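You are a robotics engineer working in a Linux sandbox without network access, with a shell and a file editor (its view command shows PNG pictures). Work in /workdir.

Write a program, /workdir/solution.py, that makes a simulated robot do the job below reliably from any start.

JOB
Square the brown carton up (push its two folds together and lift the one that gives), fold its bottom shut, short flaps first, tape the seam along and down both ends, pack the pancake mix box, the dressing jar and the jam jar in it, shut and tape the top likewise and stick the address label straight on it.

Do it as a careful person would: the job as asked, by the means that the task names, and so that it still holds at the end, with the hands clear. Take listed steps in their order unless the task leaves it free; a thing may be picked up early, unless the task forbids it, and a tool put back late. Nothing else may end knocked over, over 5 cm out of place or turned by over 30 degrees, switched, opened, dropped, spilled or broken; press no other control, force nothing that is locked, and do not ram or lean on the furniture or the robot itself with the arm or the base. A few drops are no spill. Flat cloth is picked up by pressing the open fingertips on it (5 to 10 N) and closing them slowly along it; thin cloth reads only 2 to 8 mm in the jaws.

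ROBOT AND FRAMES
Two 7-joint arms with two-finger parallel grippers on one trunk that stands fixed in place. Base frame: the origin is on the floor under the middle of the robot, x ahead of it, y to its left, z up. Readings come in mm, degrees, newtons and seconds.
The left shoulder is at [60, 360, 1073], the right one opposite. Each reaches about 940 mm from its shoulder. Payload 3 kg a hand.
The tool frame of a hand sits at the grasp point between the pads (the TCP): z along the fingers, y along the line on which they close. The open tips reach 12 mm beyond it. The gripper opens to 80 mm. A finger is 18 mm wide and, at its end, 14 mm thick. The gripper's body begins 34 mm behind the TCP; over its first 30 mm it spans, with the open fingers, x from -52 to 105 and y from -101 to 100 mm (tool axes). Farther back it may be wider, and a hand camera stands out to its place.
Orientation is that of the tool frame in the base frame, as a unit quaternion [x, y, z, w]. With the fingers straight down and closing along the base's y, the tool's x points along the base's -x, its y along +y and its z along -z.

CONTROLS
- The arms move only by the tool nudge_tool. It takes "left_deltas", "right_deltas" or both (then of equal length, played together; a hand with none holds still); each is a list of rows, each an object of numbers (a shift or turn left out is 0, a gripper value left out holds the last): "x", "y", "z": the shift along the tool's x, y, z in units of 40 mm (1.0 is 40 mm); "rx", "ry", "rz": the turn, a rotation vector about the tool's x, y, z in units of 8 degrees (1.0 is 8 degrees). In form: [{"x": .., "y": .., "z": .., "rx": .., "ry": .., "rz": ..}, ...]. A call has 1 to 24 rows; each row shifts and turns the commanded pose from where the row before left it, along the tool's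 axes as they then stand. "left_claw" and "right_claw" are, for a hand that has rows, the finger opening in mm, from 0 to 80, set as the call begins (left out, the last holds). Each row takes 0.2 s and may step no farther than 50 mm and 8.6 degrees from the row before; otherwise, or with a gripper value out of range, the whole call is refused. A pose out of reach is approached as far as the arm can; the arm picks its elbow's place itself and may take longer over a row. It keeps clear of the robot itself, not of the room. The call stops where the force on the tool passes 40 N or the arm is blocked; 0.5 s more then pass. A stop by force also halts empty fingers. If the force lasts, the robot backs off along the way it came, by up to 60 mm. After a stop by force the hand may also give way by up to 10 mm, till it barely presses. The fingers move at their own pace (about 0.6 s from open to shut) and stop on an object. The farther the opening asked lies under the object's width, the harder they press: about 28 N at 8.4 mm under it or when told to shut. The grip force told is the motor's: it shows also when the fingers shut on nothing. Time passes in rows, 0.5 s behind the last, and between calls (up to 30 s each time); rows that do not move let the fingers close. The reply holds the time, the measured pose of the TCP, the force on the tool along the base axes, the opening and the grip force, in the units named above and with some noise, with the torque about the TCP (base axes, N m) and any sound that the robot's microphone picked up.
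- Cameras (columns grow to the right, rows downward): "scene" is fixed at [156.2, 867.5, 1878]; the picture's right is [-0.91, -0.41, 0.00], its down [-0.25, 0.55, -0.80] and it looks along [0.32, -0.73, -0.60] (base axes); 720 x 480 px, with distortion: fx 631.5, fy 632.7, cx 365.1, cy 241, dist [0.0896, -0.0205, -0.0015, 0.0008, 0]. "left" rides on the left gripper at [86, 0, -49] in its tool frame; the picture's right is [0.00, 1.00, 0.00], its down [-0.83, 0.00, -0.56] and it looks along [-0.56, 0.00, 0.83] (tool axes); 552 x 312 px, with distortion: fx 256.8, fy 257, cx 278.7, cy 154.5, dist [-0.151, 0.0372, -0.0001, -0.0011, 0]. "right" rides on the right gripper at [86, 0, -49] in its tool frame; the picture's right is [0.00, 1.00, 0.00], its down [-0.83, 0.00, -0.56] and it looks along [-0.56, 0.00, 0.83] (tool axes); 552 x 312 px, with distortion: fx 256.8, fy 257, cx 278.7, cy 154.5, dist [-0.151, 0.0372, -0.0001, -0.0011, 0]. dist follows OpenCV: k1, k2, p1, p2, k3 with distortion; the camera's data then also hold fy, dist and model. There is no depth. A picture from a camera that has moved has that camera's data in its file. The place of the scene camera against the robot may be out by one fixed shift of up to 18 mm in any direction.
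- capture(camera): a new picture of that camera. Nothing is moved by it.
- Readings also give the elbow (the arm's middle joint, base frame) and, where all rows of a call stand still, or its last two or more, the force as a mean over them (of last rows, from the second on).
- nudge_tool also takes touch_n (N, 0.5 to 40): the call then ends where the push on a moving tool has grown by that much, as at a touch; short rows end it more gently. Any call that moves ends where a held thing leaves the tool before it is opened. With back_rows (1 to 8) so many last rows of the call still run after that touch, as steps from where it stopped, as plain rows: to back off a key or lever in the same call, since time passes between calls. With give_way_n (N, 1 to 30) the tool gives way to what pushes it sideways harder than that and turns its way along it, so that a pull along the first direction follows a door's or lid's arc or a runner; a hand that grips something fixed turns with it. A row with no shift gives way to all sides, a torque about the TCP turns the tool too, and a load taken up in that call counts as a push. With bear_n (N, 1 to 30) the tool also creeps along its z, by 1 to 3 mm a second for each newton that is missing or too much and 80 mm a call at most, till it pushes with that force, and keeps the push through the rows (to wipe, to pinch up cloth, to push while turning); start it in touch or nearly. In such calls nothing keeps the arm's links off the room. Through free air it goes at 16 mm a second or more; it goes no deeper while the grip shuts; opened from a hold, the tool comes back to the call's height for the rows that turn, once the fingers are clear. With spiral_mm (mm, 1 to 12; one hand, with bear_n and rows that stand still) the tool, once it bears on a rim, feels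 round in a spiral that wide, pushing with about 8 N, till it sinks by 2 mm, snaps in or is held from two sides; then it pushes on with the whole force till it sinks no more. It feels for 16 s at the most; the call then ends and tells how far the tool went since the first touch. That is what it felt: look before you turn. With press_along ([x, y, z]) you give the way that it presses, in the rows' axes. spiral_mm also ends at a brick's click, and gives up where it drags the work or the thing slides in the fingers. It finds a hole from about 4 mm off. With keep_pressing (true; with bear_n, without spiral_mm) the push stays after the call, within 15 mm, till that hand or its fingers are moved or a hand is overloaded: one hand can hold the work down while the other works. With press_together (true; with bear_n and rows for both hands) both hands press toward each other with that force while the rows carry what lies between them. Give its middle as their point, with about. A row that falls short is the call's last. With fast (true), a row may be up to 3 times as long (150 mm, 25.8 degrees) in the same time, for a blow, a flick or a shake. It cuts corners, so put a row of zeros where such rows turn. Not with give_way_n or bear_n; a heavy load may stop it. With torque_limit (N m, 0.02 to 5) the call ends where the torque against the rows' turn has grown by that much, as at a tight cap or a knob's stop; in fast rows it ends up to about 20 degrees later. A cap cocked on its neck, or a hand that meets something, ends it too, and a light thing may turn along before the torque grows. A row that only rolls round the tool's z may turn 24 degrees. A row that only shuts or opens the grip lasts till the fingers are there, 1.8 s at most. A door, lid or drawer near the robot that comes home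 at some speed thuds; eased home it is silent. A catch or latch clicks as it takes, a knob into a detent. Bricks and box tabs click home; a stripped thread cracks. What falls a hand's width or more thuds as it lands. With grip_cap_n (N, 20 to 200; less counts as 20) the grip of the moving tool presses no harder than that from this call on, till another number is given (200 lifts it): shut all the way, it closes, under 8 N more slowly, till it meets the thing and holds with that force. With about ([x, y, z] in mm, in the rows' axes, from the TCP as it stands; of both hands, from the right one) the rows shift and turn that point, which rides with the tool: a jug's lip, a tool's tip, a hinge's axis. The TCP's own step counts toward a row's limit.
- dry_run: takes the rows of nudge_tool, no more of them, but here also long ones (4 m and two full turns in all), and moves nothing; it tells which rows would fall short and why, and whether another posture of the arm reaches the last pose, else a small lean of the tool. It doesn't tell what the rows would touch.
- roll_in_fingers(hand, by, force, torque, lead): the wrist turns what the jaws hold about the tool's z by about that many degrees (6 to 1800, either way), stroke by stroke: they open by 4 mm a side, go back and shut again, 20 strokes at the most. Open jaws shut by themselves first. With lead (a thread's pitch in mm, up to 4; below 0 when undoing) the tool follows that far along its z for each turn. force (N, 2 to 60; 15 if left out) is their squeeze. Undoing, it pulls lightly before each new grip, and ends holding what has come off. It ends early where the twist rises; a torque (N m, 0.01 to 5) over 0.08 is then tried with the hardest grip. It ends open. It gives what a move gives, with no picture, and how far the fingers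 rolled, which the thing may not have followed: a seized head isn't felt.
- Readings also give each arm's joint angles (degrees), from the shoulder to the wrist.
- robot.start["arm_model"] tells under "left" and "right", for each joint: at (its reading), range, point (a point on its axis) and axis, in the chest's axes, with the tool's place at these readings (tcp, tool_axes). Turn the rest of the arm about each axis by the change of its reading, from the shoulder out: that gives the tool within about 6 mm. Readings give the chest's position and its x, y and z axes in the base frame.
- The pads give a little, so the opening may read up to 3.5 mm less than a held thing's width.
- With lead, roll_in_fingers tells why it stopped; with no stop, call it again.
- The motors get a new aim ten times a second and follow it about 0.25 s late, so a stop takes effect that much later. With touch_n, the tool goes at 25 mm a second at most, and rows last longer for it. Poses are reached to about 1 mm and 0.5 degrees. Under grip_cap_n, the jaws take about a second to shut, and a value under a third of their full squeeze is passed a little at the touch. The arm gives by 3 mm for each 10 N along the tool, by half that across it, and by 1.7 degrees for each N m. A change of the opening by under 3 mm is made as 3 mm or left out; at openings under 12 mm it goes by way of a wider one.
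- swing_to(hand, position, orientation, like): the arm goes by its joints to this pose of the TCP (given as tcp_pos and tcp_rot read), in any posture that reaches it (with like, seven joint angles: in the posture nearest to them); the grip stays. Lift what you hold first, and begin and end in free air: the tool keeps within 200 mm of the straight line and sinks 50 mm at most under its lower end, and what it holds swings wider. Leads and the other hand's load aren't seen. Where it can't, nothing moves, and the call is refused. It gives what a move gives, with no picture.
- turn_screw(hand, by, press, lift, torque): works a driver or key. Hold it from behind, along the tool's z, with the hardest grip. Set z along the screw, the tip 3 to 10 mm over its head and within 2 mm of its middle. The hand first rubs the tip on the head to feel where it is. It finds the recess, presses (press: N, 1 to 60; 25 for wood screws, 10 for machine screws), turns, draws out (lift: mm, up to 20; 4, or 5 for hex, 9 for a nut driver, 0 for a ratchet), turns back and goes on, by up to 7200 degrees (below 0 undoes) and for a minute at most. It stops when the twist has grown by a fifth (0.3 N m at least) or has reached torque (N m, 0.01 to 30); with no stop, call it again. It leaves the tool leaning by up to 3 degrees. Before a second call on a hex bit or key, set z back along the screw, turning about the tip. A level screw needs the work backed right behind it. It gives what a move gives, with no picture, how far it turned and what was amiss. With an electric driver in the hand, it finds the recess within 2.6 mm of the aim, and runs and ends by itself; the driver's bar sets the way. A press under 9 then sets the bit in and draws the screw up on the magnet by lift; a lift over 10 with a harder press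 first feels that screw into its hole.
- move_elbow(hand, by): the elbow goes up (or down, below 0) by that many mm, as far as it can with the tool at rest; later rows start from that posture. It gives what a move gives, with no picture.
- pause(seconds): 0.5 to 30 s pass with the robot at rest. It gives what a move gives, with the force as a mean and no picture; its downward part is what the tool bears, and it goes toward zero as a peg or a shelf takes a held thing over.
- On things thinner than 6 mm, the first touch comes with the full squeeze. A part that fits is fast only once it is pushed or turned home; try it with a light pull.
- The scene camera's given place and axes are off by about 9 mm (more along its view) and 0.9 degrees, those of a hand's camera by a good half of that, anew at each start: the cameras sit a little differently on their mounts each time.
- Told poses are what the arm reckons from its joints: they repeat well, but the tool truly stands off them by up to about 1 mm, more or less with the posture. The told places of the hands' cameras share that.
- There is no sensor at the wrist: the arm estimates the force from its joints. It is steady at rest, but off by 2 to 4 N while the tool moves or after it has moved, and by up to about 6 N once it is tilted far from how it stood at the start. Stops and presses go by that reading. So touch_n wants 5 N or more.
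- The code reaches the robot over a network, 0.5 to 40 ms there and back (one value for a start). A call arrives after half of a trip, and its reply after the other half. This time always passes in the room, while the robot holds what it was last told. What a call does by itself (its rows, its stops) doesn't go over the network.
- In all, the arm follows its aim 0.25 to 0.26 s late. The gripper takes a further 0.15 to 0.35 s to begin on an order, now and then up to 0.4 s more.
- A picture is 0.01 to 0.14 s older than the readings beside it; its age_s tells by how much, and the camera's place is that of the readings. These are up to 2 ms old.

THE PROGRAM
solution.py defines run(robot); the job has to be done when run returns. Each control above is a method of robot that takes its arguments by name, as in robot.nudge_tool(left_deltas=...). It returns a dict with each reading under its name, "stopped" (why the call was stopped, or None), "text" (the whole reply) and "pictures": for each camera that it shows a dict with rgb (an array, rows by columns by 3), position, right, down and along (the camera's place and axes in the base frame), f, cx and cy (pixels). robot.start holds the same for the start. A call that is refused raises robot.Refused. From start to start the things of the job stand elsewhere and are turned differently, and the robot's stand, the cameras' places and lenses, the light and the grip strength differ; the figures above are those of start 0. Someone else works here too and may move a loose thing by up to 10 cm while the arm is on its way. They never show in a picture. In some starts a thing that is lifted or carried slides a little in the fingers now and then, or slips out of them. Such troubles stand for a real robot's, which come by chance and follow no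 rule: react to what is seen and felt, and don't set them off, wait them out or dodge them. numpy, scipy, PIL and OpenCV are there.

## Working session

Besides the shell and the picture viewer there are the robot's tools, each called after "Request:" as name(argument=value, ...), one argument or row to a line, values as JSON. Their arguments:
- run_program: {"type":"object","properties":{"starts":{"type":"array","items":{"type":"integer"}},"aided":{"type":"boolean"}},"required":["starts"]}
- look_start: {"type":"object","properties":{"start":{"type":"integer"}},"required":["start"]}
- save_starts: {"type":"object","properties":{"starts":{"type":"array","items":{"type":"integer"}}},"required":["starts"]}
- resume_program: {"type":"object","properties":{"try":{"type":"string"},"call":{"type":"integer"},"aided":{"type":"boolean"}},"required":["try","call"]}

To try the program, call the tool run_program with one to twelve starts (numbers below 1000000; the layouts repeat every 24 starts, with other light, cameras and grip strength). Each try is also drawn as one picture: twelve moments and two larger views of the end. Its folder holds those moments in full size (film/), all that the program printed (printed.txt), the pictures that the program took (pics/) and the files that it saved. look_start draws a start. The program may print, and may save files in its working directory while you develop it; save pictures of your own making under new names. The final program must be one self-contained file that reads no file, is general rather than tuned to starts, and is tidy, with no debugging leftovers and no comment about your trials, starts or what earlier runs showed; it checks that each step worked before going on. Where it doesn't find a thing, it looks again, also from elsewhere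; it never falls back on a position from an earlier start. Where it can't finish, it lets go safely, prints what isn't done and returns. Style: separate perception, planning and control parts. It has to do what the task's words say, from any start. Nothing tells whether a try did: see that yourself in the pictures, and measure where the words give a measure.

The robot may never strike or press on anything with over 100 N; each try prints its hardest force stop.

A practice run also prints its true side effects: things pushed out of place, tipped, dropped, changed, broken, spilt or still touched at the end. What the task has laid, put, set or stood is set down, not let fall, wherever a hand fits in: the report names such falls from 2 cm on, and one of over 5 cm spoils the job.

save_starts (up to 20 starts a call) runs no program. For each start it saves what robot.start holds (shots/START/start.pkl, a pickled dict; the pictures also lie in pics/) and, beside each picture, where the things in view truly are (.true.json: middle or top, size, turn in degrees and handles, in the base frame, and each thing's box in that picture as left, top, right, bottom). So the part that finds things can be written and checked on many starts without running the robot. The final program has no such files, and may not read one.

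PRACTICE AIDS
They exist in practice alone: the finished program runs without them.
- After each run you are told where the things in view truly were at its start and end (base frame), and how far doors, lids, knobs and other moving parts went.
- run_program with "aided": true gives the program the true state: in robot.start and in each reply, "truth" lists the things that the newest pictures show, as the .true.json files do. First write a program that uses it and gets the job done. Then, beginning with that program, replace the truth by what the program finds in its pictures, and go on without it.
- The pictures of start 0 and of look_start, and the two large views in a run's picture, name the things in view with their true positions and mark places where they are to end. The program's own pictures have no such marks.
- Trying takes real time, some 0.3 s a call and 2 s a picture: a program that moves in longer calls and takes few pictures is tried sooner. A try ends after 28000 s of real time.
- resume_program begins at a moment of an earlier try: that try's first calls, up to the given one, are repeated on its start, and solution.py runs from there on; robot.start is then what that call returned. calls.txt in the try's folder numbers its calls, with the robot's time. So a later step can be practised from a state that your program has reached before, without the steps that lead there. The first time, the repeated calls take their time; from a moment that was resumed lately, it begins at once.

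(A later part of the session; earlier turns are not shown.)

```bash
cd /workdir; cat src/10_geometry.py src/15_things.py
```

```text
"""Square up a flat carton, tape its bottom, pack three goods, tape its top and label it.

Parts: geometry, perception, planning, control.  Units: mm, degrees, newtons; base frame.
"""
import functools
import itertools
import math

import cv2
import numpy as np

# =============================================================================================
# Geometry
# =============================================================================================

X, Y, Z = np.eye(3)
HANDS = ('left', 'right')
OTHER = {'left': 'right', 'right': 'left'}


class Trouble(Exception):
    """A step did not work out."""


def vec(*values):
    return np.array(values, float)


def unit(v):
    return np.asarray(v, float) / np.linalg.norm(v)


def level(v):
    return vec(v[0], v[1], 0)


def sin(degrees):
    return math.sin(math.radians(degrees))


def cos(degrees):
    return math.cos(math.radians(degrees))


def wrap(degrees, period=360):
    return (degrees + period / 2) % period - period / 2


def ramp(x, xs, ys):
    return float(np.interp(x, xs, ys))


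def span(first, last, step):
    return np.linspace(first, last, 1 + max(1, math.ceil(abs(last - first) / step)))


def heading(degrees):
    return vec(cos(degrees), sin(degrees), 0)


def bearing(v):
    return math.degrees(math.atan2(v[1], v[0]))


def from_rotvec(radians):
    return cv2.Rodrigues(np.asarray(radians, float))[0]


def to_rotvec(R):
    return cv2.Rodrigues(np.ascontiguousarray(R))[0].ravel()


def turn(axis, degrees):
    return from_rotvec(unit(axis) * math.radians(degrees))


def axes(z, x):
    """The rotation with this z axis whose x axis is nearest to x."""
    z = unit(z)
    x = unit(x - z * (z @ x))
    return np.column_stack([x, np.cross(z, x), z])


def leaning(camera_side, degrees):
    """Fingers down, the camera toward camera_side and raised by leaning the hand away from it."""
    side = unit(level(camera_side))
    return axes(side * sin(degrees) - Z * cos(degrees), side * cos(degrees) + Z * sin(degrees))


DOWN = leaning(-X, 0)


class Pose:
    """A place and an orientation."""

    def __init__(self, p, R=np.eye(3)):
        self.p, self.R = np.asarray(p, float), R

    @staticmethod
    def upright(p, yaw):
        return Pose(p, turn(Z, yaw))

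    @staticmethod
    def touching(point, R, tip):
        """The pose with orientation R whose own point tip lies at point."""
        return Pose(point - R @ tip, R)

    x = property(lambda self: self.R[:, 0])
    y = property(lambda self: self.R[:, 1])
    z = property(lambda self: self.R[:, 2])
    yaw = property(lambda self: bearing(self.x))

    def __matmul__(self, other):
        return Pose(self.p + self.R @ other.p, self.R @ other.R)

    def inverse(self):
        return Pose(-self.R.T @ self.p, self.R.T)

    def at(self, x, y, z):
        return self.p + self.R @ (x, y, z)

    def outer(self, points):
        return np.asarray(points) @ self.R.T + self.p

    def inner(self, points):
        return (np.asarray(points) - self.p) @ self.R

    def moved(self, shift):
        return Pose(self.p + shift, self.R)

    def raised(self, by):
        return self.moved(Z * by)

    def at_height(self, z):
        return self.raised(z - self.p[2])

    def backed(self, by):
        return self.moved(-self.z * by)

    def angle_to(self, other):
        return math.degrees(np.linalg.norm(to_rotvec(self.R.T @ other.R)))

    def distance_to(self, other):
        return float(np.linalg.norm(self.p - other.p))

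    def toward(self, other, share):
        return Pose(self.p + (other.p - self.p) * share, self.R @ from_rotvec(to_rotvec(self.R.T @ other.R) * share))


def subdivide(paths, step, swivel):
    """Fills in equally long lists of poses, in step with each other; their first poses are left out."""
    filled = [[] for _ in paths]
    for k in range(1, len(paths[0])):
        count = max(max(1, math.ceil(path[k - 1].distance_to(path[k]) / step - 1e-3),
                        math.ceil(path[k - 1].angle_to(path[k]) / swivel - 1e-3)) for path in paths)
        for path, out in zip(paths, filled):
            out += [path[k - 1].toward(path[k], i / count) for i in range(1, count + 1)]
    return filled


class Solid:
    """A block: the pose of its middle and its size.  Fingers and loads may come close to a support."""

    def __init__(self, pose, size, support=False):
        self.pose, self.half, self.support = pose, np.asarray(size, float) / 2, support

    def placed(self, pose):
        return Solid(pose @ self.pose, 2 * self.half, self.support)

    def corners(self):
        return self.pose.outer(np.array(list(itertools.product((-1, 1), repeat=3))) * self.half)

    def distance(self, points):
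        out = np.abs(self.pose.inner(points)) - self.half
        return np.linalg.norm(np.maximum(out, 0), axis=-1) + np.minimum(out.max(axis=-1), 0)

    def surface(self, spacing=25):
        """Points all over the block's faces."""
        ticks = [np.linspace(-h, h, 1 + math.ceil(2 * h / spacing)) for h in self.half]
        grid = np.stack(np.meshgrid(*ticks), -1).reshape(-1, 3)
        return self.pose.outer(grid[(np.abs(grid) >= self.half - 1e-6).any(axis=1)])


def block(x, y, z, support=False):
    """The solid between these limits along each axis."""
    limits = np.array([x, y, z], float)
    return Solid(Pose(limits.mean(axis=1)), np.abs(limits[:, 1] - limits[:, 0]), support)


def clearance(points, solids, radii=0):
    """The least distance from balls to solids, along the last axis of the balls."""
    least = np.full(np.shape(points)[:-2], 999.0)
    for solid in solids:
        least = np.minimum(least, (solid.distance(points) - radii).min(axis=-1, initial=999))
    return least


# ---------------------------------------------------------------------------------------------
# The shapes of the things
# ---------------------------------------------------------------------------------------------

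CARD, LENGTH, WIDTH, FLAP = 3.5, 210, 150, 75.5
LONG_HINGE, SHORT_HINGE = 50.5, 47.0            # from the middle of the walls
RIGHT, FAR, LEFT, NEAR = range(4)               # the walls; left and right are the long ones
ON_FLAPS, ON_BOTTOM = LONG_HINGE + FLAP, LONG_HINGE + CARD / 2      # height of the middle over the table
SHUT, SPRUNG = (90, 90, 90, 90), (45, 88, 52, 88)      # the flaps' angles when shut, and when let go without tape


class Carton:
    """The carton: x along its long walls, y across them, z toward the flaps that are worked on."""

    def __init__(self, pose, upper=(0, 0, 0, 0), lower=(0, 0, 0, 0), skew=90):
        self.pose, self.upper, self.lower, self.skew = pose, tuple(upper), tuple(lower), skew

    def changed(self, **values):
        return Carton(**{**vars(self), **values})

    def with_flap(self, wall, angle):
        return self.changed(upper=[angle if k == wall else old for k, old in enumerate(self.upper)])

    @staticmethod
    def lying(floor, skew):
        """The carton on the long wall whose middle is floor, with its z toward -x of floor."""
        return Carton(floor @ Pose((0, -cos(skew) * WIDTH / 2, sin(skew) * WIDTH / 2 + CARD), np.column_stack([-Y, Z, -X])), skew=skew)

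    def sheared(self, skew):
        return Carton.lying(self.floor(), skew) if self.lies() else self.changed(skew=skew)

    def stands(self):
        return self.pose.z[2] > 0.5

    def lies(self):
        return self.pose.y[2] > 0.5

    def floor(self):
        """The frame on the table under a lying carton."""
        return self.pose @ Carton.lying(Pose((0, 0, 0)), self.skew).pose.inverse()

    def lid(self):
        """The frame in the middle of the upper face of the shut carton."""
        return self.pose @ Pose((0, 0, ON_BOTTOM))

    def wall(self, k):
        """The middle of a wall: y outward, z along the tube."""
        ring = [X * x * LENGTH / 2 + heading(self.skew) * y * WIDTH / 2 for x, y in ((-1, -1), (1, -1), (1, 1), (-1, 1))]
        along = unit(ring[(k + 1) % 4] - ring[k])
        outward = np.cross(along, Z)
        middle = (ring[k] + ring[(k + 1) % 4]) / 2 + outward * CARD / 2
        return self.pose @ Pose(middle, np.column_stack([-along, outward, Z]))

    def flap(self, k, angle=None, end=1):
        """The middle of a flap's hinge: y along its outer face's normal, z toward its free edge."""
        angle = (self.upper if end > 0 else self.lower)[k] if angle is None else angle
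        hinge = SHORT_HINGE if k % 2 else LONG_HINGE
        return self.wall(k) @ Pose((0, 0, end * hinge), turn(Y, 90 - 90 * end) @ turn(X, angle))

    def holds(self, place):
        return self.lower == SHUT and (np.abs(self.pose.inner(place.p)[:2]) < (LENGTH / 2, WIDTH / 2)).all()

    def solids(self):
        plates = []
        for k in range(4):
            half, hinge = (WIDTH / 2, SHORT_HINGE) if k % 2 else (LENGTH / 2, LONG_HINGE)
            plates.append(block((-half, half), (-CARD / 2, CARD / 2), (-hinge, hinge)).placed(self.wall(k)))
            plates += [block((2 - half, half - 2), (-CARD / 2, CARD / 2), (0, FLAP)).placed(self.flap(k, end=end))
                       for end in (1, -1)]
        return plates


# The other things have their frame on the table under their middle.
PANCAKE, DRESSING, JAM, GUN, FEEDER, LABEL, LEAFLET, TABLE, CARTON = (
    'pancake mix box', 'dressing jar', 'jam jar', 'tape gun', 'label feeder', 'label', 'leaflet', 'table', 'carton')
GOODS = (PANCAKE, DRESSING, JAM)
PANCAKE_SIZE, JAR_RADIUS, JAR_HEIGHT = (105, 54, 42), 25, 65
GUN_HUB, GUN_ROLLER, GUN_GRIP = vec(37.5, 12.5, 53), vec(141.5, -49, 27), vec(-42, -17, 29)
ROLLER_RADIUS, HANDLE_WIDTH = 12.5, 22
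FEEDER_HEIGHT, LABEL_LENGTH, LABEL_WIDTH = 75, 114, 76
LABEL_END = vec(-83, 0, FEEDER_HEIGHT)          # the middle of the label's free end, in the feeder's frame
TABLE_DEPTH, TABLE_WIDTH = 499, 935             # x of the table points from its near edge to the wall
BEFORE_ROBOT = Pose((780, -260, 740))           # where the table is looked for, at the height of its top
JAR_SHAPE = [Solid(Pose((0, 0, JAR_HEIGHT / 2), turn(Z, angle)), (2 * JAR_RADIUS, 26, JAR_HEIGHT)) for angle in (0, 60, 120)]
SHAPES = {
    PANCAKE: [Solid(Pose((0, 0, PANCAKE_SIZE[2] / 2)), PANCAKE_SIZE)],
    DRESSING: JAR_SHAPE,
    JAM: JAR_SHAPE,
    GUN: [Solid(Pose(GUN_HUB * (1, 1, 0) + 28 * Z, turn(Z, angle)), (106, 54, 56)) for angle in (0, 60, 120)]
    + [block((-153, -20), (-29, -5), (12, 46)), block((70, 154), (-62, -18), (0, 54))],
    FEEDER: [block((-59, 59), (-60, 60), (0, FEEDER_HEIGHT)), block((-84, 0), (-38, 38), (FEEDER_HEIGHT - 3, FEEDER_HEIGHT + 3))],
    LEAFLET: [Solid(Pose((-14, 0, 145), turn(Y, 19.5)), (14, 420, 310)), block((-68, 68), (-210, 210), (0, 25))],
    TABLE: [block((-TABLE_DEPTH / 2, TABLE_DEPTH / 2), (-TABLE_WIDTH / 2, TABLE_WIDTH / 2), (-60, 0), support=True),
            block((TABLE_DEPTH / 2, 900), (-2000, 2000), (-740, 1500))],
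}


class Room:
    """What is known to stand where."""

    def __init__(self):
        self.places = {}
        self.carton = None

    def solids(self, *but):
        found = [solid.placed(pose) for name, pose in self.places.items() if name not in but for solid in SHAPES[name]]
        return found + (self.carton.solids() if self.carton and CARTON not in but else [])
```

```bash
cd /workdir; cat src/20_pictures.py
```

```text
# =============================================================================================
# Perception: pictures, and outlines that are fitted to them
# =============================================================================================

GREY, BROWN, YELLOW, GREEN, RED, ORANGE, WHITE, DARK, CREAM, ANY = range(10)
COLOURS = {             # hue, saturation, and brightness against the table's: limits for none, full, full, none
    GREY: (None, (-1, 0, 0.09, 0.16), (0.4, 0.6, 1.25, 1.5)),
    BROWN: ((14, 23, 42, 50), (0.22, 0.33, 0.72, 0.85), (0.1, 0.25, 8, 9)),
    YELLOW: ((37, 43, 76, 84), (0.17, 0.27, 1, 2), (0.6, 0.9, 8, 9)),
    GREEN: ((70, 90, 150, 170), (0.08, 0.18, 1, 2), (0.1, 0.25, 8, 9)),
    RED: ((-25, -14, 10, 18), (0.3, 0.45, 1, 2), (0.3, 0.6, 8, 9)),
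    ORANGE: ((14, 21, 38, 45), (0.5, 0.62, 1, 2), (0.5, 0.8, 8, 9)),
    WHITE: (None, (-1, 0, 0.1, 0.2), (1.05, 1.25, 8, 9)),
    DARK: (None, (-1, 0, 0.3, 0.5), (-1, 0, 0.6, 0.8)),
    CREAM: (None, (0, 0.04, 0.25, 0.35), (0.8, 1.05, 8, 9)),
    ANY: (None, None, None),
}


def shifted(pose, change, about=None):
    """A pose shifted along x and y and turned about the upright through a point."""
    about, spin = pose.p if about is None else about, turn(Z, change[2])
    return Pose(about + spin @ (pose.p - about) + level(change), spin @ pose.R)


class Outline:
    """Points on the edges of faces, each with the edge's direction, the way into the face and the face's colour."""

    def __init__(self, points, along, inward, colours):
        self.points, self.along, self.inward, self.colours = points, along, inward, colours

    @staticmethod
    def join(outlines):
        return Outline(*(np.concatenate(parts) for parts in zip(*(vars(outline).values() for outline in outlines))))

    @staticmethod
    def lines(corners, colour, spacing=9, normal=Z):
        """Edges from corner to corner, anticlockwise round a face."""
        edges = []
        for a, b in zip(np.array(corners[:-1], float), np.array(corners[1:], float)):
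            count = max(2, round(np.linalg.norm(b - a) / spacing))
            along = np.tile(unit(b - a), (count, 1))
            edges.append(Outline(a + np.outer((np.arange(count) + 0.5) / count, b - a), along, np.cross(normal, along), np.full(count, colour)))
        return Outline.join(edges)

    @staticmethod
    def rectangle(x, y, z, colour, spacing=9):
        return Outline.lines([(x[i], y[j], z) for i, j in ((0, 0), (1, 0), (1, 1), (0, 1), (0, 0))], colour, spacing)

    @staticmethod
    def circle(middle, radius, colour, count=28):
        outward = np.array([heading(360 * k / count) for k in range(count)])
        return Outline(middle + radius * outward, np.cross(Z, outward), -outward, np.full(count, colour))

    def placed(self, pose):
        return Outline(pose.outer(self.points), self.along @ pose.R.T, self.inward @ pose.R.T, self.colours)

    def part(self, chosen):
        return Outline(*(values[chosen] for values in vars(self).values()))


class View:
    """A picture of a hand's camera, with its colours measured against the table's grey."""

    def __init__(self, picture, mount, table_points):
        left, _, right = np.linalg.svd(np.column_stack([picture[axis] for axis in ('right', 'down', 'along')]))
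        self.told = Pose(picture['position'], left @ right)
        self.camera = self.told @ mount
        self.focus, self.middle = vec(picture['f'], picture['fy']), vec(picture['cx'], picture['cy'])
        self.lens = picture['dist']
        self.rgb = cv2.GaussianBlur(picture['rgb'].astype(np.float32), (0, 0), 0.7)
        self.clear = self.mask(picture['hiding'])
        self.rgb /= self.table_colour(table_points)
        hue, saturation, brightness = cv2.split(cv2.cvtColor(self.rgb, cv2.COLOR_RGB2HSV))
        self.shares = np.ones((len(COLOURS), *hue.shape), np.float32) * self.clear
        for colour, limits in COLOURS.items():
            for values, limit in zip((wrap(hue), saturation, brightness), limits):
                self.shares[colour] *= np.interp(values, limit, (0, 1, 1, 0)) if limit else 1

    def project(self, points, camera=None):
        local = (camera or self.camera).inner(points)
        flat = np.clip(local[..., :2] / np.maximum(local[..., 2:], 1), -3, 3)
        x, y, (k1, k2, p1, p2, k3) = flat[..., 0], flat[..., 1], self.lens
        r = x * x + y * y
        radial = 1 + r * (k1 + r * (k2 + r * k3))
        bent = np.stack([x * radial + 2 * p1 * x * y + p2 * (r + 2 * x * x), y * radial + p1 * (r + 2 * y * y) + 2 * p2 * x * y], -1)
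        return bent * self.focus + self.middle

    def scale(self, points):
        """Pixels to the mm."""
        return self.focus[0] / np.maximum((points - self.camera.p) @ self.camera.z, 40)

    def mask(self, balls):
        """1 where the picture is not hidden by these balls."""
        clear = np.zeros(self.rgb.shape[:2], np.float32)
        clear[3:-3, 3:-3] = 1
        for ball in balls[self.camera.inner(balls[:, :3])[:, 2] > balls[:, 3]]:
            rim = Pose(ball[:3], axes(ball[:3] - self.camera.p, self.camera.y)).outer(Outline.circle(0 * Z, ball[3] + 2, ANY).points)
            cv2.fillPoly(clear, [self.project(rim).astype(np.int32)], 0)
        return clear

    def pixel(self, uv):
        return (np.clip(uv[..., 1] + 0.5, 0, self.rgb.shape[0] - 1).astype(int),
                np.clip(uv[..., 0] + 0.5, 0, self.rgb.shape[1] - 1).astype(int))

    def share(self, colour, uv):
        return self.shares[(colour, *self.pixel(uv))]

    def table_colour(self, points):
        """The table is the coolest of the light surfaces at these points."""
        pixels = self.pixel(self.project(points))
        colours = self.rgb[pixels][self.clear[pixels] > 0] + 1
        if len(colours) < 30:
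            colours = self.rgb[self.clear > 0][::50] + 1
        colours = colours[colours[:, 1] > 0.6 * np.percentile(colours[:, 1], 75)]
        coolness = colours[:, 2] / colours[:, 0]
        return np.median(colours[coolness >= np.percentile(coolness, 95) - 0.06], axis=0)

    def shows(self, points, solids):
        """Which points are in the picture and not behind a solid."""
        shown = self.share(ANY, self.project(points)) > 0
        for solid in solids:
            start = solid.pose.inner(points)
            sight = solid.pose.inner(self.camera.p) - start + 1e-9
            cuts = np.array([(side * (solid.half - 0.6) - start) / sight for side in (-1, 1)])
            enters, leaves = cuts.min(axis=0).max(axis=1), cuts.max(axis=0).min(axis=1)
            shown &= (enters > leaves) | (leaves < 0) | (enters > 1)
        return shown

    def weights(self, points):
        """Edges that fall together in the picture share one weight."""
        uv = self.project(points).astype(np.float32)
        return 1 / np.exp(-np.square(uv[:, None] - uv).sum(axis=-1) / 50).sum(axis=1)

    def trace(self, points, along, inward):
        """Where edge points lie in the picture, and the ways out of their faces there."""
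        uv = self.project(points)
        direction = self.project(points + along) - uv
        normal = direction[..., ::-1] * (1, -1) / (np.linalg.norm(direction, axis=-1, keepdims=True) + 1e-9)
        return uv, normal * np.where((normal * (self.project(points + inward) - uv)).sum(axis=-1, keepdims=True) > 0, -1, 1)

    def evidence(self, points, along, inward, colours, slack):
        """How much each edge point has its colour within and another one without, slack mm from it."""
        uv, normal = self.trace(points, along, inward)
        across = normal * np.maximum(1.6, slack * self.scale(points))[..., None]
        within, without = self.rgb[self.pixel(uv - across)], self.rgb[self.pixel(uv + across)]
        contrast = np.abs(within - without).sum(axis=-1) / (within + without + 0.2).sum(axis=-1)
        return self.share(colours, uv - across) * self.share(ANY, uv + across) * np.tanh(contrast / 0.1)

    def unevenness(self, points):
        """How much the colours at some points of one face differ."""
        colours = self.rgb[self.pixel(self.project(points))]
        usual = np.median(colours, axis=0) if len(points) else np.ones(3)
        return np.tanh((np.abs(colours - usual).sum(axis=1) / usual.sum() / 0.25) ** 2) @ self.weights(points)

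    def edges(self, outline, reach):
        """For each edge point the clearest edge within reach pixels: its place, its normal and how clear it is."""
        uv, normal = self.trace(outline.points, outline.along, outline.inward)
        offsets = np.arange(-reach - 3, reach + 3.1, 0.5)
        line = uv[:, None] + normal[:, None] * offsets[:, None]
        profile = sum(cv2.remap(self.rgb, (line + normal[:, None, ::-1] * (aside, -aside)).astype(np.float32), None, cv2.INTER_LINEAR)
                      for aside in (-1.5, 0, 1.5))
        slope = np.linalg.norm(profile[:, 2:] - profile[:, :-2], axis=-1) / 3
        before, peak, after = slope[:, 4:-6], slope[:, 5:-5], slope[:, 6:-4]
        clearness = np.tanh(peak / 0.08) * (peak >= np.maximum(before, after)) * self.share(outline.colours[:, None], line[:, 2:-10])
        best = (np.arange(len(uv)), (clearness * (1 - 0.4 * (offsets[6:-6] / reach) ** 2)).argmax(axis=1))
        finer = (after - before)[best] / (4 * (2 * peak - before - after)[best] + 1e-9)
        return uv + normal * (offsets[6:-6][best[1]] + np.clip(finer, -0.25, 0.25))[:, None], normal, clearness[best]


def search(sights, about, shifts, turns, step):
    """The change (x, y, turn about a point) with which a thing suits the views best.

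    sights lists each view with the thing's outline and the weights of its points; step is that of the shifts."""
    changes = np.array([(*shift[:2], angle) for shift in shifts for angle in turns], float)
    steps = vec(step, step, turns[1] - turns[0] if len(turns) > 1 else 0)
    around = np.unique(np.array(list(itertools.product((-1, 0, 1), repeat=3))) * (steps > 0), axis=0)

    def suits(changes):
        spins, total = np.array([turn(Z, angle).T for angle in changes[:, 2]]), 0
        for view, outline, weights in sights:
            points, along, inward = np.stack([outline.points - about, outline.along, outline.inward])[:, None] @ spins
            points = points + about + (changes * (1, 1, 0))[:, None]
            total += (view.evidence(points, along, inward, outline.colours, 0.8 * steps[0]) * weights).sum(axis=1)
        return total
    while True:
        scores = np.concatenate([suits(changes[first:first + 2000]) for first in range(0, len(changes), 2000)])
        changes = changes[np.argsort(-scores)[:24]]
        if steps[0] <= 2.5:
            return changes[0]
        steps /= 2
        changes = np.unique((changes[:, None] + around * steps).reshape(-1, 3), axis=0)


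def adjust(model, spreads, views, shown, reaches=(4, 3, 2, 2)):
    """Fits the changes of a model to the edges in the views, and tells for each view which edge points agree.

    model(changes) gives the outline and the cameras; shown tells which of its points each view shows."""
    changes, spreads = np.zeros(len(spreads)), np.array(spreads, float)
    used = [k for k in range(len(views)) if shown[k].any()]
    for reach in reaches if used else ():
        outline, cameras = model(changes)
        for view, camera in zip(views, cameras):
            view.camera = camera
        found = [views[k].edges(outline.part(shown[k]), reach) for k in used]
        places, normals, clearness = (np.concatenate(parts) for parts in zip(*found))

        def misses(changes):
            outline, cameras = model(changes)
            return ((np.vstack([views[k].project(outline.points[shown[k]], cameras[k]) for k in used]) - places) * normals).sum(axis=1)
        miss = misses(changes)
        slopes = np.column_stack([misses(changes + 0.1 * one) - miss for one in np.eye(len(changes))]) / 0.1
        step = np.zeros(len(changes))
        for width in (reach, reach / 2, reach / 3, reach / 3):
            weights = clearness / (1 + ((miss + slopes @ step) / width) ** 2) ** 2
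            step = -np.linalg.solve(slopes.T * weights @ slopes + np.diag(4 / spreads ** 2),
                                    slopes.T * weights @ miss + 4 * changes / spreads ** 2)
        changes = changes + step
    agreeing = np.zeros(np.shape(shown), bool)
    if used:
        agreeing[np.array(shown)] = (clearness > 0.3) & (np.abs(miss + slopes @ step) < 1.5)
    return changes, agreeing
```

```bash
cd /workdir; cat src/25_eyes.py
```

```text
# =============================================================================================
# Perception: the things
# =============================================================================================

def jar_look(colour):
    return Outline.circle(62.8 * Z, 24.2, colour), JAR_HEIGHT * Z, colour, 0


def gun_outline():
    """The ring of the roll, the top of the handle and the end of the roller."""
    hub = vec(36.6, 10.7, 54.1)
    core = Outline.circle(hub, 38.1, ORANGE)
    handle = Outline.lines([(-34, -7.5, 43.5), (-151.4, -7.5, 43.5), (-151.4, -26.8, 43.5), (-34, -26.8, 43.5)], RED, 7)
    return Outline.join([Outline(core.points, core.along, -core.inward, core.colours), Outline.circle(hub, 53.6, ORANGE), handle,
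                         Outline.circle(vec(141.6, -50.9, 54.2), 12, DARK, 10)])


HANDLE_DEPTH = 33          # before the camera, when the gun is held
LABEL_OUTLINE = Outline.rectangle((-58, 58), (-38.2, 38.2), 0.8, WHITE)
LABEL_MIDDLE = LABEL_END + X * LABEL_LENGTH / 2
LOOKS = {               # each thing's outline, a point on it with its colour, and how far it may be turned on the table
    PANCAKE: (Outline.rectangle((-52.8, 52.8), (-27, 27), 40.7, YELLOW), PANCAKE_SIZE[2] * Z, YELLOW, 90),
    DRESSING: jar_look(GREEN),
    JAM: jar_look(RED),
    GUN: (gun_outline(), GUN_HUB, RED, 180),
    FEEDER: (LABEL_OUTLINE.placed(Pose(LABEL_MIDDLE)), LABEL_MIDDLE, WHITE, 75),
    LABEL: (LABEL_OUTLINE, 0 * Z, WHITE, 90),
    LEAFLET: (Outline.lines([(-5, 210, 190), (-69.6, 210, 5), (-69.6, -210, 5), (-5, -210, 190)], CREAM, 20, vec(-0.94, 0, 0.33)),
              vec(-30, 0, 90), ANY, 20),
    TABLE: (Outline.rectangle((-TABLE_DEPTH / 2, TABLE_DEPTH / 2), (-TABLE_WIDTH / 2, TABLE_WIDTH / 2), 0, GREY, 45), 0 * Z, ANY, 0),
}


RESTING_FLAPS = ((0, 0, 0, 0), (0, 55, 0, 55), (0, 88, 52, 88), SPRUNG, (-68, 0, -68, 0))
FLAP_FACE = np.array([(x, face * CARD / 2, z) for x in range(-60, 61, 20) for z in (12, 29, 46, 63) for face in (-1, 1)])


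@functools.lru_cache()
def plate_outline(wall, flap):
    """Both faces of a wall, or of a flap without its hinge."""
    half, height = (WIDTH / 2, SHORT_HINGE) if wall % 2 else (LENGTH / 2, LONG_HINGE)
    corners = ([(2 - half, 0), (2 - half, FLAP), (half - 2, FLAP), (half - 2, 0)] if flap
               else [(-half, -height), (-half, height), (half, height), (half, -height), (-half, -height)])
    return Outline.join([Outline.lines([(x, face * CARD / 2, z) for x, z in corners], BROWN, 12, Y) for face in (-1, 1)])


def carton_outline(carton):
    """The walls and the upper flaps, and the lower ones too while it lies."""
    ends = (1,) if carton.stands() else (1, -1)
    return Outline.join([plate_outline(k, False).placed(carton.wall(k)) for k in range(4)]
                        + [plate_outline(k, True).placed(carton.flap(k, end=end)) for k in range(4) for end in ends])


def variants(carton):
    """Other ways in which the carton's creases may have come to rest."""
    if carton.lies() and carton.skew > 10:
        return [carton.sheared(skew) for skew in range(2, 135, 11)]
    return [carton.changed(upper=upper) for upper in RESTING_FLAPS if carton.stands() and carton.upper != SHUT]


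def grid(reach_x, reach_y, step):
    return np.array([(x, y, 0) for x in np.arange(-(reach_x // step), reach_x // step + 1) * step
                     for y in np.arange(-(reach_y // step), reach_y // step + 1) * step], float)


class Eyes:
    """Keeps the room up to date from the pictures of the hands' cameras."""

    def __init__(self, room):
        self.room = room
        self.mounts = dict.fromkeys(HANDS, Pose((0, 0, 0)))

    def view(self, picture):
        table = self.room.places.get(TABLE, BEFORE_ROBOT)
        return View(picture, self.mounts[picture['hand']], table.outer(grid(TABLE_DEPTH / 2 - 10, TABLE_WIDTH / 2 - 10, 12)))

    def outline(self, name, thing):
        return carton_outline(thing) if name == CARTON else LOOKS[name][0].placed(thing)

    def shown(self, name, thing, view):
        """Which points of a thing's outline a view should show.  The red and green edges are round and show only as contours."""
        outline = self.outline(name, thing)
        solids = self.room.solids(name, TABLE) + (thing.solids() if name == CARTON else [])
        contour = (outline.inward * (outline.points - view.camera.p)).sum(axis=1) < 15
        return view.shows(outline.points, solids) & (contour | ~np.isin(outline.colours, (RED, GREEN)))

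    def spots(self, name, views, colour, height, step):
        """The points over the table, and not on other things, at which some view shows a thing's colour."""
        points = self.room.places[TABLE].outer(grid(TABLE_DEPTH / 2, TABLE_WIDTH / 2, step)) * (1, 1, 0) + height * Z
        points = points[np.max([view.share(colour, view.project(points)) for view in views], axis=0) > 0.5]
        return points[clearance(points[:, None] - 20 * Z, self.room.solids(name, TABLE, CARTON)) > 0]

    def seek(self, name, views, guess, reach=2000, step=8):
        """Looks for a thing within reach of a guessed place.  Returns its place, or None."""
        outline, anchor, colour, freedom = LOOKS[name]
        about = guess.outer(anchor)
        shifts = grid(reach, reach, step) if colour == ANY else self.spots(name, views, colour, about[2], step) - about
        shifts = shifts[np.linalg.norm(shifts, axis=1) <= reach]
        if not len(shifts):
            return None
        turns = span(-freedom, freedom, math.degrees(1.4 * step / np.linalg.norm(outline.points - anchor, axis=1).max())) if freedom else [0]
        place = shifted(guess, search([(view, outline.placed(guess), 1) for view in views], about, shifts, turns, step), about)
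        shown, cameras = [self.shown(name, place, view) for view in views], [view.camera for view in views]
        change, agreeing = adjust(lambda change: (outline.placed(shifted(place, change)), cameras), (9, 9, 5 if freedom else 0.01), views, shown)
        self.report(name, shifted(place, change), views, shown, agreeing)
        return shifted(place, change) if agreeing.sum() >= max(9, (0.25 if len(views) > 1 else 0.45) * np.sum(shown)) else None

    def report(self, *_):
        pass

    @staticmethod
    def seek_table(views, step=12):
        """The place at which the table would cover most of the grey that the views show, and least else; or None."""
        choices, points = [], grid(600, 816, step).reshape(1 + 1200 // step, -1, 3)
        for yaw in span(-60, 60, 3):
            frame = Pose.upright(BEFORE_ROBOT.p, yaw)
            pixels = [view.project(frame.outer(points)) for view in views]
            grey, seen = (sum(view.share(colour, uv) for view, uv in zip(views, pixels)) for colour in (GREY, ANY))
            covered = cv2.blur((grey - 0.3 * seen) / np.maximum(seen, 1), (TABLE_WIDTH // step, TABLE_DEPTH // step))
            choices.append((covered.max(), frame @ Pose(points.reshape(-1, 3)[covered.argmax()])))
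        share, place = max(choices, key=lambda choice: choice[0])
        return place if share > 0.05 else None

    def survey(self, pictures):
        """Finds what it can of the table and the things on it.  Returns whether that is all of them."""
        room, table = self.room, self.seek_table([self.view(picture) for picture in pictures])
        if table is None:
            return False
        room.places.clear()
        room.places[TABLE] = table
        views = [self.view(picture) for picture in pictures]
        for name in (LEAFLET, FEEDER, GUN, *GOODS):
            place = (self.seek(name, views, table @ Pose((TABLE_DEPTH / 2 - 70, TABLE_WIDTH / 4, 0)), 130, 16) if name == LEAFLET
                     else self.seek(name, views, table))
            if place:
                room.places[name] = place
        room.carton, share = self.seek_flat(views, Carton.lying(table, 2), 60)
        return len(room.places) == len(SHAPES) and share > 0.25

    def seek_flat(self, views, guess, freedom):
        """Looks for the flat carton all over the table."""
        about = guess.floor().at(0, -WIDTH / 2, 2 * CARD)
        shifts = self.spots(CARTON, views, BROWN, about[2], 20) - about
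        if not len(shifts):
            return guess, 0
        rim = Outline.rectangle((-ON_FLAPS, ON_FLAPS), (-LENGTH / 2 - WIDTH, LENGTH / 2), 2 * CARD, BROWN, 25).placed(guess.floor())
        change = search([(view, rim, 1) for view in views], about, shifts, span(-freedom, freedom, 6), 20)
        return self.fit_carton(guess.changed(pose=shifted(guess.pose, change, about)), views)

    def calibrate(self, pictures):
        """Finds how the right camera truly sits on its mount, so that all things agree in all pictures."""
        views, room = [self.view(picture) for picture in pictures], self.room
        things, mount = {**room.places, CARTON: room.carton}, self.mounts['right']

        def changed(changes):
            moved = {name: thing.changed(pose=shifted(thing.pose, change)) if name == CARTON else shifted(thing, change)
                     for (name, thing), change in zip(things.items(), changes[6:].reshape(-1, 3))}
            return moved, mount @ Pose(changes[:3], from_rotvec(np.radians(changes[3:6])))

        def model(changes):
            moved, mount = changed(changes)
            return Outline.join([self.outline(*item) for item in moved.items()]), [view.told @ mount for view in views]
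        shown = [np.concatenate([self.shown(name, thing, view) for name, thing in things.items()]) for view in views]
        spreads = [5] * 3 + [0.6] * 3 + [value for name in things for value in (9, 9, 0.01 if name in (DRESSING, JAM) else 3)]
        changes, agreeing = adjust(model, spreads, views, shown, (12, 10, 8, 6, 4, 3, 2, 2))
        moved, self.mounts['right'] = changed(changes)
        self.report('all', model(changes)[0], views, shown, agreeing)
        room.carton = moved.pop(CARTON)
        room.places.update(moved)

    def locate(self, name, picture, reach=170):
        place = self.seek(name, [self.view(picture)], self.room.places[name], reach, 6)
        if place:
            self.room.places[name] = place
        return place is not None

    def seek_label(self, picture):
        return self.seek(LABEL, [self.view(picture)], self.room.carton.lid() @ Pose((0, LABEL_ASIDE, 0)), 80, 6)

    def gun_sinking(self, picture):
        """How far the gun has slid out of the fingers: its handle passes right under the camera and narrows as it goes."""
        red, green, blue = cv2.split(cv2.blur(picture['rgb'][20:60, 130:-130].astype(np.float32), (3, 3)))
        width = np.median([np.ptp(np.flatnonzero(row)) if row.any() else 0 for row in red > 1.7 * np.maximum(green, blue)])
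        return picture['f'] * (HANDLE_WIDTH - 1) / (width + 1) - HANDLE_DEPTH + self.mounts['right'].p[2]

    def glance(self, view):
        """Notes where things have gone that a view should show and does not."""
        for name, place in self.room.places.items():
            shown = self.shown(name, place, view)
            if name != TABLE and shown.mean() > 0.4 and not self.room.carton.holds(place):
                outline = self.outline(name, place).part(shown)
                if view.evidence(*vars(outline).values(), 6).mean() < 0.35:
                    found = self.seek(name, [view], place, 130)
                    if found and found.distance_to(place) > 12:
                        self.room.places[name] = found

    def fit_carton(self, carton, views):
        """The carton near a guess that suits the views best, and the share of its edges that they bear out."""
        flaps, skew = carton.stands() and carton.upper != SHUT, carton.skew > 10 and SHUT not in (carton.upper, carton.lower)
        cameras = [view.camera for view in views]

        def changed(changes):
            moved = carton.changed(pose=shifted(carton.pose, changes), upper=carton.upper + changes[3:7] * flaps)
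            return moved.sheared(carton.skew + changes[7] * skew)
        shown = [self.shown(CARTON, carton, view) for view in views]
        changes, agreeing = adjust(lambda changes: (carton_outline(changed(changes)), cameras), (9, 9, 4, 6, 6, 6, 6, 5), views, shown)
        self.report(CARTON, changed(changes), views, shown, agreeing)
        return changed(changes), agreeing.sum() / max(40, np.sum(shown))

    def suits(self, carton, views):
        """How well the views bear out those edges of a carton that they should show."""
        outlines = [carton_outline(carton).part(self.shown(CARTON, carton, view)) for view in views]
        return sum((view.evidence(*vars(outline).values(), 2) - 0.25) @ view.weights(outline.points) for view, outline in zip(views, outlines))

    def seek_carton(self, carton, views, reach, step):
        outlines = [carton_outline(carton).part(self.shown(CARTON, carton, view)) for view in views]
        sights = [(view, outline, view.weights(outline.points)) for view, outline in zip(views, outlines)]
        change = search(sights, carton.pose.p, grid(reach, reach, step), span(-reach / 5, reach / 5, step / 2.5), step)
        return carton.changed(pose=shifted(carton.pose, change))

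    def seek_flaps(self, carton, views):
        """The carton with the angles of the flaps that suit the views best."""
        walls, angles = ((LEFT, RIGHT), range(0, 61, 4)) if carton.upper == SHUT else ((LEFT, RIGHT, FAR, NEAR), range(-81, 91, 3))
        for wall in walls if carton.stands() else ():
            def score(guess):
                face = guess.flap(wall).outer(FLAP_FACE)
                return (self.suits(guess, views) - sum(view.unevenness(face[view.shows(face, guess.solids())]) for view in views) / 2
                        - abs(guess.upper[wall] - self.room.carton.upper[wall]) / 15)
            carton = max((carton.with_flap(wall, angle) for angle in (carton.upper[wall], *angles)), key=score)
        return carton

    def seek_among(self, guesses, views):
        """The carton that the best of some guesses leads to, and the share of its edges that the views bear out."""
        guess = max((self.seek_carton(guess, views, 110, 10) for guess in guesses), key=lambda guess: self.suits(guess, views))
        return self.fit_carton(self.seek_carton(self.seek_flaps(guess, views), views, 10, 5), views)

    def inspect(self, pictures, others=()):
        """Finds the carton near where it is expected.  One picture is enough only if it shows it just as expected."""
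        carton, views = self.room.carton, [self.view(picture) for picture in pictures]
        found, share = self.seek_flat(views, carton, 30) if carton.skew < 10 else self.seek_among([carton], views)
        if len(views) == 1:
            if share < 0.62 or found.pose.distance_to(carton.pose) > 15 or np.abs(np.subtract(found.upper, carton.upper)).max() > 15:
                return False
        elif share < 0.62 and (others or variants(carton)):
            fits = (found, share), self.seek_among([*others, *variants(carton)], views)
            found, share = max(fits, key=lambda fit: self.suits(fit[0], views))
        if share < 0.44:
            return False
        self.room.carton = found
        self.glance(views[-1])
        return True
```

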